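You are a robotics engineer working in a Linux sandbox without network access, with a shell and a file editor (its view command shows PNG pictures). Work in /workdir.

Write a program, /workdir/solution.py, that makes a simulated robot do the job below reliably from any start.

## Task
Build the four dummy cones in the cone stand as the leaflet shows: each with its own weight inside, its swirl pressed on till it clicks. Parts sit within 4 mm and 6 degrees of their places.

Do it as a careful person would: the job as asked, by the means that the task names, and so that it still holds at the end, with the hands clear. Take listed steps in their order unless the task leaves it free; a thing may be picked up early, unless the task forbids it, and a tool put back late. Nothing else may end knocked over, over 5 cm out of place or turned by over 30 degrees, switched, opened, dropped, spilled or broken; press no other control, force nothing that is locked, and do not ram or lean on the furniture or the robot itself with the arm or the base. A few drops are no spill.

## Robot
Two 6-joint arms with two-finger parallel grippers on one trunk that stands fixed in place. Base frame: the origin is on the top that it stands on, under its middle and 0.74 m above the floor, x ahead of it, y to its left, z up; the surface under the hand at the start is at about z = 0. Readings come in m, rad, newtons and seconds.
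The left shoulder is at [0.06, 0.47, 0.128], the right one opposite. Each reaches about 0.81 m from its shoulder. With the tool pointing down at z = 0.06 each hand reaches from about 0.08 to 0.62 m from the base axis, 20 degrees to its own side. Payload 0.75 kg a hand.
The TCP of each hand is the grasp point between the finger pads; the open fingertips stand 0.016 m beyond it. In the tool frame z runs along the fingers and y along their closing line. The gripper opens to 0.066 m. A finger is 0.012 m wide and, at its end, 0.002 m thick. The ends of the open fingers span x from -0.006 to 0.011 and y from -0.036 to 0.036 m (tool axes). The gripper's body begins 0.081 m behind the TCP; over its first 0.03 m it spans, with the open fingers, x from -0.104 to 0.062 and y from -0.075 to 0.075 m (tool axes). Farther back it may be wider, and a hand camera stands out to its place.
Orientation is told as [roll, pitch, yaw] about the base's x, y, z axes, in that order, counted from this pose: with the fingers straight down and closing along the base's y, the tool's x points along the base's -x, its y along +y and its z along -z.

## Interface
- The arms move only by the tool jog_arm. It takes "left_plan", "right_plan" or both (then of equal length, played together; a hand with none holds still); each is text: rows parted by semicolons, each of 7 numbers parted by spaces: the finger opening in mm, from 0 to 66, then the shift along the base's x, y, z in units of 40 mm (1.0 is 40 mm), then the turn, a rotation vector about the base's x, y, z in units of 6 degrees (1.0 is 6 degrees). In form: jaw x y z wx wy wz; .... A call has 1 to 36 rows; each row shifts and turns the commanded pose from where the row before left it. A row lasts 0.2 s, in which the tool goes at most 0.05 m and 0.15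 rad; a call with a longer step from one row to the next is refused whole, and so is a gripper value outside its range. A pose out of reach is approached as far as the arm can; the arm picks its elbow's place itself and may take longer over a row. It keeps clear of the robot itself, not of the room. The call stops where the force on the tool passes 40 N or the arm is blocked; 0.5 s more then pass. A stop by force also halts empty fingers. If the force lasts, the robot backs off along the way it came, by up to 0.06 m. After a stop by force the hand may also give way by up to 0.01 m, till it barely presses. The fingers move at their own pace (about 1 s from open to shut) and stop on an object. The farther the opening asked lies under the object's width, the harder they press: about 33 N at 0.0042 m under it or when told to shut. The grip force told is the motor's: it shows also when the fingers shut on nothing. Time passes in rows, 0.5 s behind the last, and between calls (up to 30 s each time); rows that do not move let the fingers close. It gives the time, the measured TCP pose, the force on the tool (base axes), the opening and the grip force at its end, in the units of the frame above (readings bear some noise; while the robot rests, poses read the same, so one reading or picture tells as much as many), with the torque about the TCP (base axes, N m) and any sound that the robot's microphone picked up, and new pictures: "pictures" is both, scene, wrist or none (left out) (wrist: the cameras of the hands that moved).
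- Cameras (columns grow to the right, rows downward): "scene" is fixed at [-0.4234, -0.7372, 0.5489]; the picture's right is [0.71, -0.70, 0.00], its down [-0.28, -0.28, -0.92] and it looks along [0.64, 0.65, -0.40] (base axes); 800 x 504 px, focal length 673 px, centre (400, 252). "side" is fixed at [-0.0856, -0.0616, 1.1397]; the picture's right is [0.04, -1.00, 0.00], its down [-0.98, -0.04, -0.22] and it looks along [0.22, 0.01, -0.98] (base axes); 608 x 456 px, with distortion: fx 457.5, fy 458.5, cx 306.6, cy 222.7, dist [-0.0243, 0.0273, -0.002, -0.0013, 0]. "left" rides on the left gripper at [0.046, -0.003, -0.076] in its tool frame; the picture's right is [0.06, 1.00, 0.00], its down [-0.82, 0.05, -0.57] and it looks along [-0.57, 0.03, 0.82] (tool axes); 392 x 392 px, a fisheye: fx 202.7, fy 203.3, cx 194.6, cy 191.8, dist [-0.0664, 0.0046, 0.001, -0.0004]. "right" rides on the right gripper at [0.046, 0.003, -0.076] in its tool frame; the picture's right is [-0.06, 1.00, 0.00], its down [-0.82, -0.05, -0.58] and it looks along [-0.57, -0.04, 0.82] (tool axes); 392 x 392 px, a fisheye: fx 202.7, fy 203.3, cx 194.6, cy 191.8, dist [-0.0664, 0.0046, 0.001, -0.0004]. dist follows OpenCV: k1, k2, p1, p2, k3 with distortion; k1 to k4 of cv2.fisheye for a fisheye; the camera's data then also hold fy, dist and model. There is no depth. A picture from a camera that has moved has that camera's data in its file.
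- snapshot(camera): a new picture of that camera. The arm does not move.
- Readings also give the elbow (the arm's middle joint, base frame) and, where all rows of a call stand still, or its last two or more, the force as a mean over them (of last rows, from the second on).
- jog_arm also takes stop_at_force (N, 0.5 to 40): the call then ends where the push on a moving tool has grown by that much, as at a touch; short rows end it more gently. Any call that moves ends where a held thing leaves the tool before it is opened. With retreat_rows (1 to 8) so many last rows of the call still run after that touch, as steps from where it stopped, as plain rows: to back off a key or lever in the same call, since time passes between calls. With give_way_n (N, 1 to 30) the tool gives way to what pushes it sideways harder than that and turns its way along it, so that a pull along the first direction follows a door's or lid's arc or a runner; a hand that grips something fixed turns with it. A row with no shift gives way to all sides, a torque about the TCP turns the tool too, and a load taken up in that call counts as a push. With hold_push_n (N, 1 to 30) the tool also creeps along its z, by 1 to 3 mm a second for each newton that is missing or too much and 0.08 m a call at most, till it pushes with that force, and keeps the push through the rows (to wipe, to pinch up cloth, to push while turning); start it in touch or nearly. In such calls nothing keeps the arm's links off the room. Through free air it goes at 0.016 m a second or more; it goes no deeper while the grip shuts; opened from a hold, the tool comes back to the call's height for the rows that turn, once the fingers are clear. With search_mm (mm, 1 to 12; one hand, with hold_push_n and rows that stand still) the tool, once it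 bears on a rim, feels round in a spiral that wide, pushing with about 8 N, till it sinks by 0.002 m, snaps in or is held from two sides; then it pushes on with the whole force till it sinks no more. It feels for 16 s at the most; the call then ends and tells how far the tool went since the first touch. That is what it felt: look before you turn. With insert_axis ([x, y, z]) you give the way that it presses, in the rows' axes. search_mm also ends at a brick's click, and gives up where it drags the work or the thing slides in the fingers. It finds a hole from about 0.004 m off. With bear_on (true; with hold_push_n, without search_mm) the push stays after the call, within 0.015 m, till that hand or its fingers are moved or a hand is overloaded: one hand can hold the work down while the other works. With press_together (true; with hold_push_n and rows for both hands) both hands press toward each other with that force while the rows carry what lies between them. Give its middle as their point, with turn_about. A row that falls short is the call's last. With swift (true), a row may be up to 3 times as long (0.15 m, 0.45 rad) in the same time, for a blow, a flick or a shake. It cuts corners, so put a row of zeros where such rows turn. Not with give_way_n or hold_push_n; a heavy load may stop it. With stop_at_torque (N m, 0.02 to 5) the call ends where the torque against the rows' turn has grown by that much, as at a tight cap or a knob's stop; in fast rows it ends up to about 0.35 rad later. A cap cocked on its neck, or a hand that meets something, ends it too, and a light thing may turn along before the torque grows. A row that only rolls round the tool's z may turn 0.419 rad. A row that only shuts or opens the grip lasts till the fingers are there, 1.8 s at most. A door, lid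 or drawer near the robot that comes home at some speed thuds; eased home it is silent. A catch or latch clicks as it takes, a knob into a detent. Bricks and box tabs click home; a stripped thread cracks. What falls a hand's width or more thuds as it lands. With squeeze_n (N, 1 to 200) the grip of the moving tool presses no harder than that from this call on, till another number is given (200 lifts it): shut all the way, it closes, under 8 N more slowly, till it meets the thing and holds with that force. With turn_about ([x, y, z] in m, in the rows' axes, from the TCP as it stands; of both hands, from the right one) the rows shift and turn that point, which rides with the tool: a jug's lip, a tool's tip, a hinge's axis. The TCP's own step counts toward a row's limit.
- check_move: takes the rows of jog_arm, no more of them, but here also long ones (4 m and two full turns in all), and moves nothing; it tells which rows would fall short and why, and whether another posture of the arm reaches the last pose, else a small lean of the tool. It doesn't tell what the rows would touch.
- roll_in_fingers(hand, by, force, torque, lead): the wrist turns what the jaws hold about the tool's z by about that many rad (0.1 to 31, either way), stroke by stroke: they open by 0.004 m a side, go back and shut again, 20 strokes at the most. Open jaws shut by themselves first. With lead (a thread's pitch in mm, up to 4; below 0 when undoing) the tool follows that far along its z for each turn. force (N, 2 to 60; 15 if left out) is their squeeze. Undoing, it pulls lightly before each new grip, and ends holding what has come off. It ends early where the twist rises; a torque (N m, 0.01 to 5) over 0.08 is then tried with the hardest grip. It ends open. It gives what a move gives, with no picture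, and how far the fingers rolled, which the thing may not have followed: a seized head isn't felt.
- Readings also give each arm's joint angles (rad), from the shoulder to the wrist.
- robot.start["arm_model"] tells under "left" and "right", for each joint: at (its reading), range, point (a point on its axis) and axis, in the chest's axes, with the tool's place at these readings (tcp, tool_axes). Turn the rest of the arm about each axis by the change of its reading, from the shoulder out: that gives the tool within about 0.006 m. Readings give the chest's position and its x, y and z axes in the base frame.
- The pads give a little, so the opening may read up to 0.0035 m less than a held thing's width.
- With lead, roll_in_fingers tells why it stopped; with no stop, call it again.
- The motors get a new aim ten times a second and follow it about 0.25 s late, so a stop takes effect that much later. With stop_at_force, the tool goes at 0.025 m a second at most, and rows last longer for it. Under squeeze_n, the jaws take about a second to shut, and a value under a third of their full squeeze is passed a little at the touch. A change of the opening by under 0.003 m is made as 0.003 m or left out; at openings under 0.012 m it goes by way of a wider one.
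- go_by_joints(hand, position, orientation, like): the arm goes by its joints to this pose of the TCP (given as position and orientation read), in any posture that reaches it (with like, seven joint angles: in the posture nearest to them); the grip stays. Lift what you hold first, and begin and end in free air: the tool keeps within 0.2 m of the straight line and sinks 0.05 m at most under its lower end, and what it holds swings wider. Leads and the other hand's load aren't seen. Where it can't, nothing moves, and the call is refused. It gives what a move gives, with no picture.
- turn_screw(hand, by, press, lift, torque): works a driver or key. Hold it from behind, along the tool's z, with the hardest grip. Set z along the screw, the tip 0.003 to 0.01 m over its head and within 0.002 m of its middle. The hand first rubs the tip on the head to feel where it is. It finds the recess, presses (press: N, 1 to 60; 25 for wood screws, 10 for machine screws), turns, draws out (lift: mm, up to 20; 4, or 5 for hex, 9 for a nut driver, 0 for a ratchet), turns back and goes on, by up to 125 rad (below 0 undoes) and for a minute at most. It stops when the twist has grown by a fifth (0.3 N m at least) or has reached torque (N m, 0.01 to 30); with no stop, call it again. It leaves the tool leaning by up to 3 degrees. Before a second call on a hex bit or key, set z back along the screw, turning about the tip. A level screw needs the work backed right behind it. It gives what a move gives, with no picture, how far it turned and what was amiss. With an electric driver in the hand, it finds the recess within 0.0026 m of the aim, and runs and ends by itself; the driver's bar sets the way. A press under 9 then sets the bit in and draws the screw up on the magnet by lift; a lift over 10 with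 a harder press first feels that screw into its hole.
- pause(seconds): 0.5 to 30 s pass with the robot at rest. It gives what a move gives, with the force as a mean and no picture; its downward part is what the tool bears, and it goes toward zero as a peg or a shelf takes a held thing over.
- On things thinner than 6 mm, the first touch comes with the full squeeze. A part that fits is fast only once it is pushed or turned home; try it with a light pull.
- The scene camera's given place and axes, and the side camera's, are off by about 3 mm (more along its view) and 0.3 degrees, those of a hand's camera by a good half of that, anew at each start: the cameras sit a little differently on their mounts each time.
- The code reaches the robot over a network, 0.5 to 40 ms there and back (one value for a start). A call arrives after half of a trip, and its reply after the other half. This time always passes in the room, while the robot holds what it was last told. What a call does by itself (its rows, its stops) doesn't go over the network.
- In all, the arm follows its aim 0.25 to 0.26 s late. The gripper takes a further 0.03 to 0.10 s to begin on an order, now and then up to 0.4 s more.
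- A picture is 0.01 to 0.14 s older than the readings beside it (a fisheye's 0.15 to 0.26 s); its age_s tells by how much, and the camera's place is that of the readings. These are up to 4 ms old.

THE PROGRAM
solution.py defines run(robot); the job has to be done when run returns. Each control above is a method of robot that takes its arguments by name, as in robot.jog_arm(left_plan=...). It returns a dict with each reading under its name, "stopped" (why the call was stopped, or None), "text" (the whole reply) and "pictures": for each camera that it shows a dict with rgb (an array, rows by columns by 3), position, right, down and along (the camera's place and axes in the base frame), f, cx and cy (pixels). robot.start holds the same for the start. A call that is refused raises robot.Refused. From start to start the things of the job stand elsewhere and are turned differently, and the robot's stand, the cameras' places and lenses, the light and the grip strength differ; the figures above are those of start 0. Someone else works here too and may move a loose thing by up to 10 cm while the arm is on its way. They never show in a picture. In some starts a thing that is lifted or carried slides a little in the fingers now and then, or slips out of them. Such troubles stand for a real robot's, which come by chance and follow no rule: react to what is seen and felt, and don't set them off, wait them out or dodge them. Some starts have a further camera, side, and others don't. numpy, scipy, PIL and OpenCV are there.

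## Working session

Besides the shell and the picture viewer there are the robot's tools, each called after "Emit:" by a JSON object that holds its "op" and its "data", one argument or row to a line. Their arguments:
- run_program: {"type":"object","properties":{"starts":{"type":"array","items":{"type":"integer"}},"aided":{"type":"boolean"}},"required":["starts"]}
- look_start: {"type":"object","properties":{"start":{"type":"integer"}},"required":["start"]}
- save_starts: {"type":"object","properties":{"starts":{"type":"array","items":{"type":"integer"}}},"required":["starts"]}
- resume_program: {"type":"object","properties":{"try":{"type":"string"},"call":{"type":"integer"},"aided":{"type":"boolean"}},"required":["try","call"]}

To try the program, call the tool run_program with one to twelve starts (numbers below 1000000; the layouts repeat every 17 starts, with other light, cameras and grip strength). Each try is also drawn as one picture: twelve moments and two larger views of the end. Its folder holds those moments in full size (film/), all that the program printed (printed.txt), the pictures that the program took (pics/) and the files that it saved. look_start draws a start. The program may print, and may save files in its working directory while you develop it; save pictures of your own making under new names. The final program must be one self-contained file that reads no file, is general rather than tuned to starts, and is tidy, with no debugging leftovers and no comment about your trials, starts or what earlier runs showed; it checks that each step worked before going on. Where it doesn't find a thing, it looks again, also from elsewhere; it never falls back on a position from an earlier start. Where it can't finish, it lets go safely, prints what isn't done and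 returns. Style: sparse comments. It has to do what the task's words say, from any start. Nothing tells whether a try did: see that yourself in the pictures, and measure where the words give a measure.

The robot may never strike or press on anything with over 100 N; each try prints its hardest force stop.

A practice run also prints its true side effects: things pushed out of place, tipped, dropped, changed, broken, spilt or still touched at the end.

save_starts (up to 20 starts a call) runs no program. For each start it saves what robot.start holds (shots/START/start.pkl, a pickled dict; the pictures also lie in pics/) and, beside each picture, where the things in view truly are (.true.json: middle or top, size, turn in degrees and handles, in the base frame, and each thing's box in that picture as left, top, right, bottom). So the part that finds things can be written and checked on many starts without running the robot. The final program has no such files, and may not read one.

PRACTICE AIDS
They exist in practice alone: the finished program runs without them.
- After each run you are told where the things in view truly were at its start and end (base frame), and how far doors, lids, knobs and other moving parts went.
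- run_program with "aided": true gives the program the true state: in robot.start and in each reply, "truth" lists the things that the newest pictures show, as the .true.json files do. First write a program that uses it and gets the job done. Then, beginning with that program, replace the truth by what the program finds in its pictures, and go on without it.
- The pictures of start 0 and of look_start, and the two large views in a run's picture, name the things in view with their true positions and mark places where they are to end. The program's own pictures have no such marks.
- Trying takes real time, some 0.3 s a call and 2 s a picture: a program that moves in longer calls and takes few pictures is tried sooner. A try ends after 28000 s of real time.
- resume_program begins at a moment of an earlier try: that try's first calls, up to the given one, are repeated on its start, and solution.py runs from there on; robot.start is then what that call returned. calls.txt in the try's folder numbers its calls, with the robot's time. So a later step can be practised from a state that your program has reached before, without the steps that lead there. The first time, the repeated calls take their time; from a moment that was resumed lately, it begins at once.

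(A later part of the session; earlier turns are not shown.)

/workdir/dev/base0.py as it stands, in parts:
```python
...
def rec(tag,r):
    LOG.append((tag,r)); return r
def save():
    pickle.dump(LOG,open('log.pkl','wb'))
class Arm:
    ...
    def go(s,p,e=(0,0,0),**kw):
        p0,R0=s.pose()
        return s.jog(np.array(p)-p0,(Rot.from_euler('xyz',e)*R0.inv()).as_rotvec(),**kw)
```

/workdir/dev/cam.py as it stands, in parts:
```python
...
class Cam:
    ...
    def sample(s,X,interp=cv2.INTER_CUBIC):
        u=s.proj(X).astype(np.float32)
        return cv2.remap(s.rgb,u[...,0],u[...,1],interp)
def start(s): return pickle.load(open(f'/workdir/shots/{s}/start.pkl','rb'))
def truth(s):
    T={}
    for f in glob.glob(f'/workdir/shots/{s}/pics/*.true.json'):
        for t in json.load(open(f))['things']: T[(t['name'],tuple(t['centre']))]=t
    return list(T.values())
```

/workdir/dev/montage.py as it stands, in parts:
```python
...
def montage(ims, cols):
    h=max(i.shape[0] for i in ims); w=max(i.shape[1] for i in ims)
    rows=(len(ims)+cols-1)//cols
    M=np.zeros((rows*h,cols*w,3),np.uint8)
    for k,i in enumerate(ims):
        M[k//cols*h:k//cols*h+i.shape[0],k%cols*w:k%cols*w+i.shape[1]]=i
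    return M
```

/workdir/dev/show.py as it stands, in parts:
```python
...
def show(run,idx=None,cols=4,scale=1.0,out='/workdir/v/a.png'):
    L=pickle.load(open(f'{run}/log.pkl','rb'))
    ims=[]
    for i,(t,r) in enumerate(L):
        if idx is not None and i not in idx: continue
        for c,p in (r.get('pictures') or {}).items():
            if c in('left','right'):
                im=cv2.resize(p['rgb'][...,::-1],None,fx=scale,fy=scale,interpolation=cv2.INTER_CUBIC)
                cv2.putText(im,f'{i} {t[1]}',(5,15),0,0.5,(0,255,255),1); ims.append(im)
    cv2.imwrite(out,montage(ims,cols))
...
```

View /workdir/v/a.png

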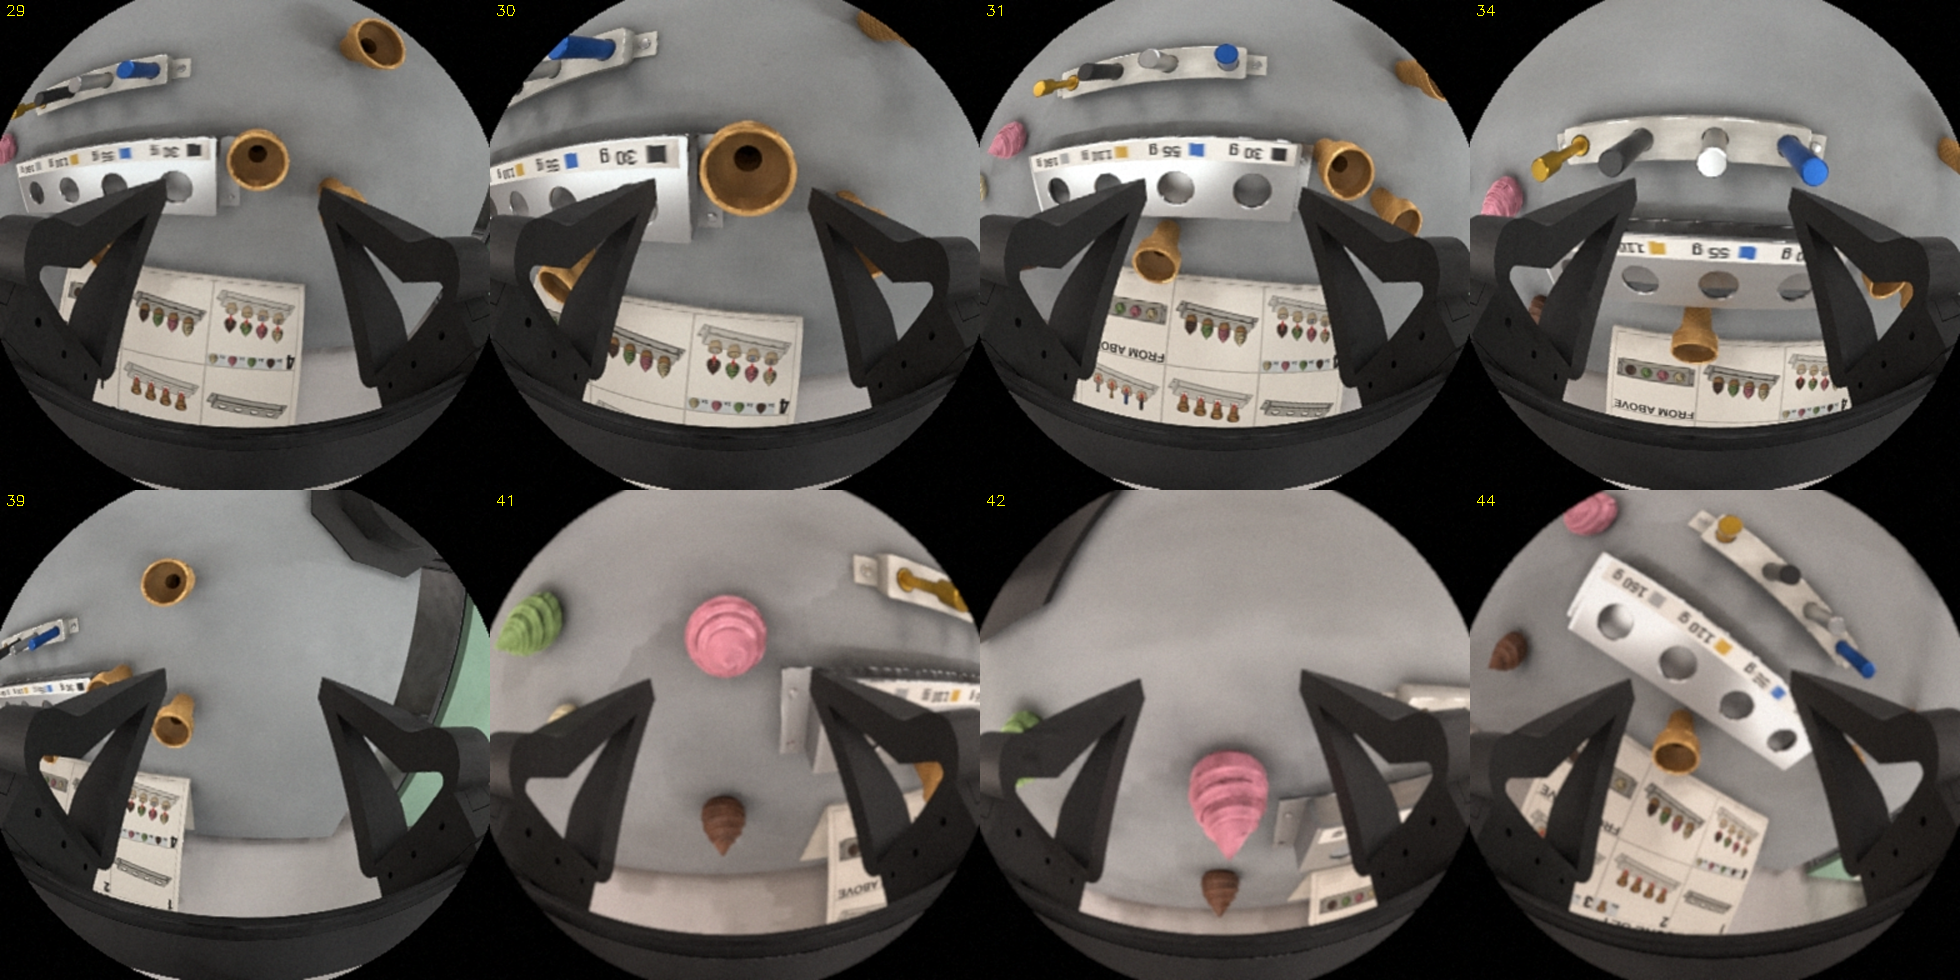

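```bash
cd /workdir; rm v/a.png; python3 - <<'E'
import sys; sys.path.insert(0,'dev')
from cam import *; from montage import *
import os
best={}
for s in os.listdir('shots'):
    c=Cam(start(s)['pictures']['scene'])
    for t in json.load(open(f'shots/{s}/pics/000_scene.true.json'))['things']:
        if 'box' not in t: continue
        P=np.array(t['centre']); d=np.linalg.norm(P-c.p); el=np.degrees(np.arcsin((c.p[2]-P[2])/d))
        b=t['box']
        if b[3]<500: best.setdefault(t['name'],[]).append((d/c.f[0]*1000*(1+el/30),el,s,P))
        if t['name']=='leaflet' and s=='3': print(t)
ims=[]
for n,k in [('dummy cone',3),('dummy swirl',4),('ballast weight',3)]:
    for sc,el,s,P in sorted(best[n],key=lambda x:x[0])[:k]:
        print(n,sc,el,s,P)
        c=Cam(start(s)['pictures']['scene'])
        v=P-c.p; v[2]=0; v/=np.linalg.norm(v); r=np.array([v[1],-v[0],0])
        a,z=np.meshgrid(np.arange(-160,160)/4000,np.arange(380,-50,-1)/4000)
        X=np.array([P[0],P[1],0])+a[...,None]*r+z[...,None]*np.array([0,0,1])
        im=c.sample(X)[...,::-1].copy()
        for zz in range(0,100,10):
            cv2.line(im,(0,380-zz*4),(20,380-zz*4),(0,255,255)); cv2.putText(im,str(zz),(22,384-zz*4),0,0.4,(0,255,255))
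        for aa in range(-30,40,10): cv2.line(im,(160+aa*4,415),(160+aa*4,430),(0,255,255))
        ims.append(im)
cv2.imwrite('v/a.png',montage(ims,5))
E
```

```text
{'name': 'leaflet', 'centre': [0.645, -0.017, 0.133], 'size': [0.42, 0.193, 0.265], 'yaw': -94.0, 'tilt': 0, 'foot_top_z': [0.0, 0.265], 'box': [0, 116, 221, 447]}
dummy cone 1.7724388684750019 26.951321633427646 14 [0.215 0.283 0.038]
dummy cone 1.82051422515326 25.438627273572436 14 [0.351 0.284 0.038]
dummy cone 1.8496994527069583 28.665314813176373 20 [0.211 0.21  0.038]
dummy swirl 1.7988404919565089 31.17970168410157 1 [ 0.411 -0.324  0.035]
dummy swirl 1.8262869057561455 27.030197939164072 4 [ 0.342 -0.363  0.035]
dummy swirl 1.866363067090486 28.496999410352373 1 [ 0.205 -0.279  0.035]
dummy swirl 1.9672936002446049 23.15492537759412 4 [ 0.346 -0.239  0.035]
ballast weight 1.9998872079188963 20.360625594492095 14 [0.255 0.09  0.044]
ballast weight 2.077862519892028 19.025953221987447 14 [0.255 0.03  0.044]
ballast weight 2.1135486833139066 20.938811759316188 20 [ 0.255 -0.01   0.044]
```

View /workdir/v/a.png

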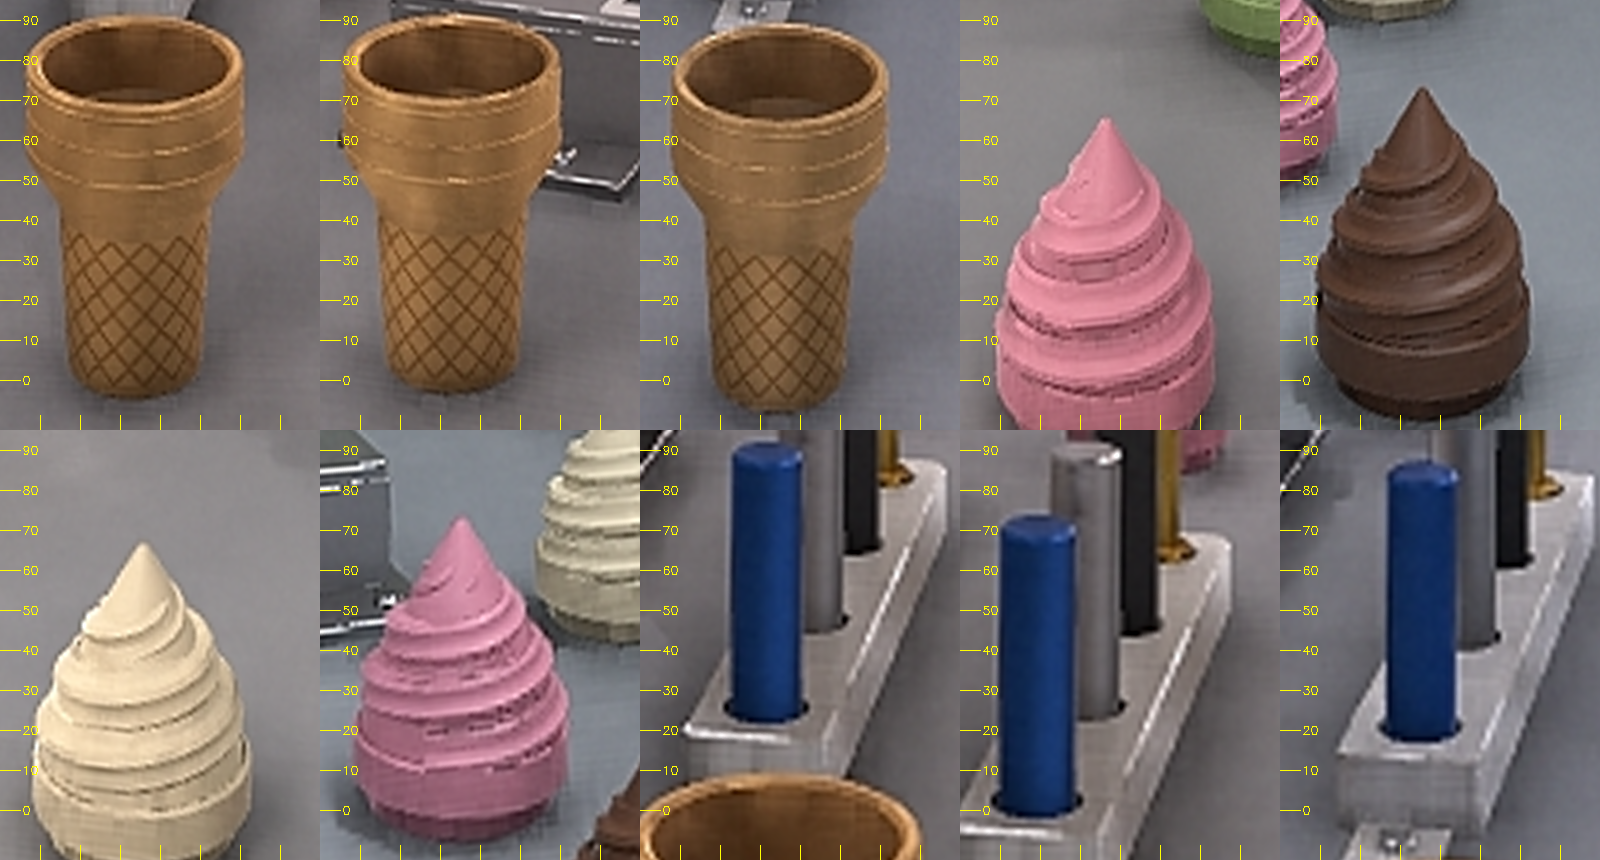

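```bash
cd /workdir; rm v/a.png; python3 - <<'E'
import sys; sys.path.insert(0,'dev')
from cam import *; from montage import *
import os
ims=[]
S=3000
for cam,z in [('side',0.04),('scene',0.04),('side',0.022)]:
    acc=[]
    for s in os.listdir('shots'):
        W=[t['centre'] for t in truth(s) if 'weight' in t['name']]
        C=np.mean(W,0)
        c=Cam(start(s)['pictures'][cam])
        lo,hi=(0.05,0.2) if z>0.03 else (-0.04,0.04)
        y,x=np.meshgrid(np.arange(0.21,-0.21,-1/S),np.arange(hi,lo,-1/S))
        acc.append(c.sample(np.stack([x+C[0],y+C[1],0*x+z],-1)).astype(float))
    im=np.mean(acc,0).astype(np.uint8)[...,::-1].copy()
    for xx in range(int(lo*1000),int(hi*1000),10):
        v=int((hi-xx/1000)*S); cv2.line(im,(0,v),(20,v),(0,255,255)); cv2.putText(im,str(xx),(22,v+4),0,0.4,(0,255,255))
    for yy in range(-200,201,20):
        u=int((0.21-yy/1000)*S); cv2.line(im,(u,0),(u,15),(0,255,255)); cv2.putText(im,str(yy),(u-12,28),0,0.4,(0,255,255))
    ims.append(im)
cv2.imwrite('v/a.png',np.vstack(ims))
E
```

```text
(no output)
```

View /workdir/v/a.png

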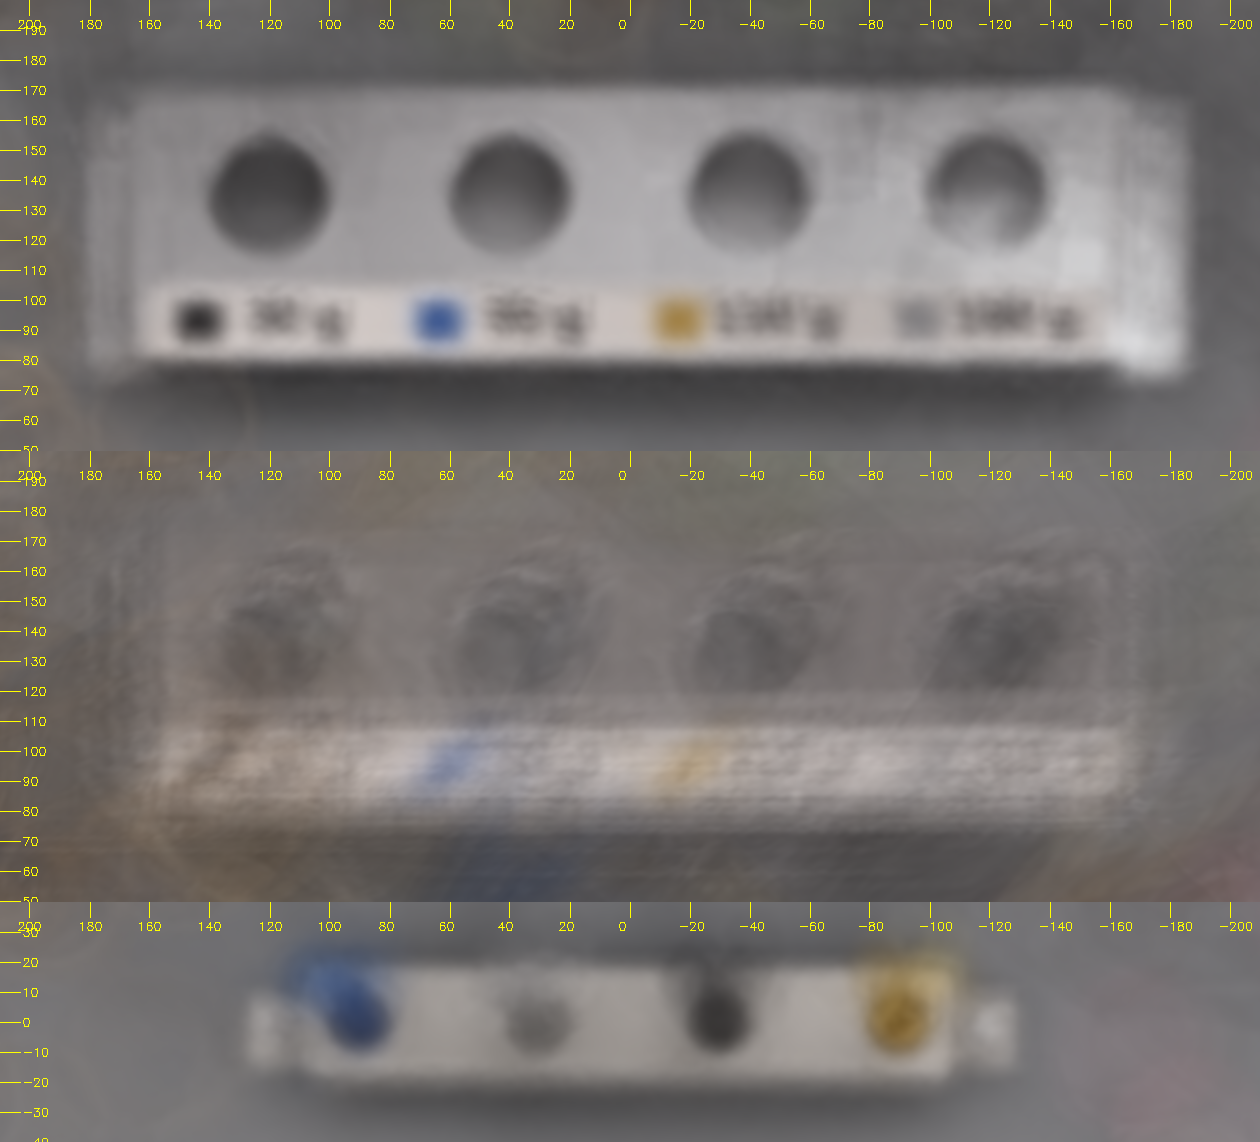

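```bash
cd /workdir; cat dev/base0.py > solution.py; cat >> solution.py <<'E'
def ori(yaw,tilt):
    return Rot.from_euler('z',yaw)*Rot.from_euler('y',-tilt)
def run(robot):
    rec(('both','start'),robot.start)
    T=robot.start['truth']
    T=T['things'] if isinstance(T,dict) else T
    C=np.mean([t['centre'] for t in T if 'weight' in t['name']],0)
    L=Arm(robot,'left'); R=Arm(robot,'right')
    R.go([0.3,-0.45,0.28],pictures='wrist'); L.r=R.r
    L.go([0.3,0.45,0.28],pictures='wrist'); R.r=L.r
    r=rec(('both','scene'),robot.snapshot(camera='scene'))
    r=rec(('both','side'),robot.snapshot(camera='side'))
    rng=np.random.default_rng(int(robot.start['left_position'][0]*1e4))
    for A,sg in ((L,1),(R,-1)):
        sh=np.array([0.06,0.47*sg,0.128]); k=0
        while k<22:
            p=np.array([rng.uniform(max(0.17,C[0]-0.03),C[0]+0.17),C[1]+sg*rng.uniform(-0.1,0.3),rng.uniform(0.12,0.24)])
            az=np.arctan2(p[1]-sh[1],p[0]-sh[0])
            yaw=az+rng.uniform(-1.2,1.2)
            o=ori(yaw,rng.uniform(-0.1,0.4))
            w=p+o.apply([0,0,0.2])
            if np.linalg.norm(w-sh)>0.585 or abs(yaw)>1.7: continue
            k+=1
            A.go(p,o.as_euler('xyz'),pictures='wrist',still=3)
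        A.go([0.3,0.45*sg,0.28]); R.r=A.r
    save()
E
```

```text
(no output)
```

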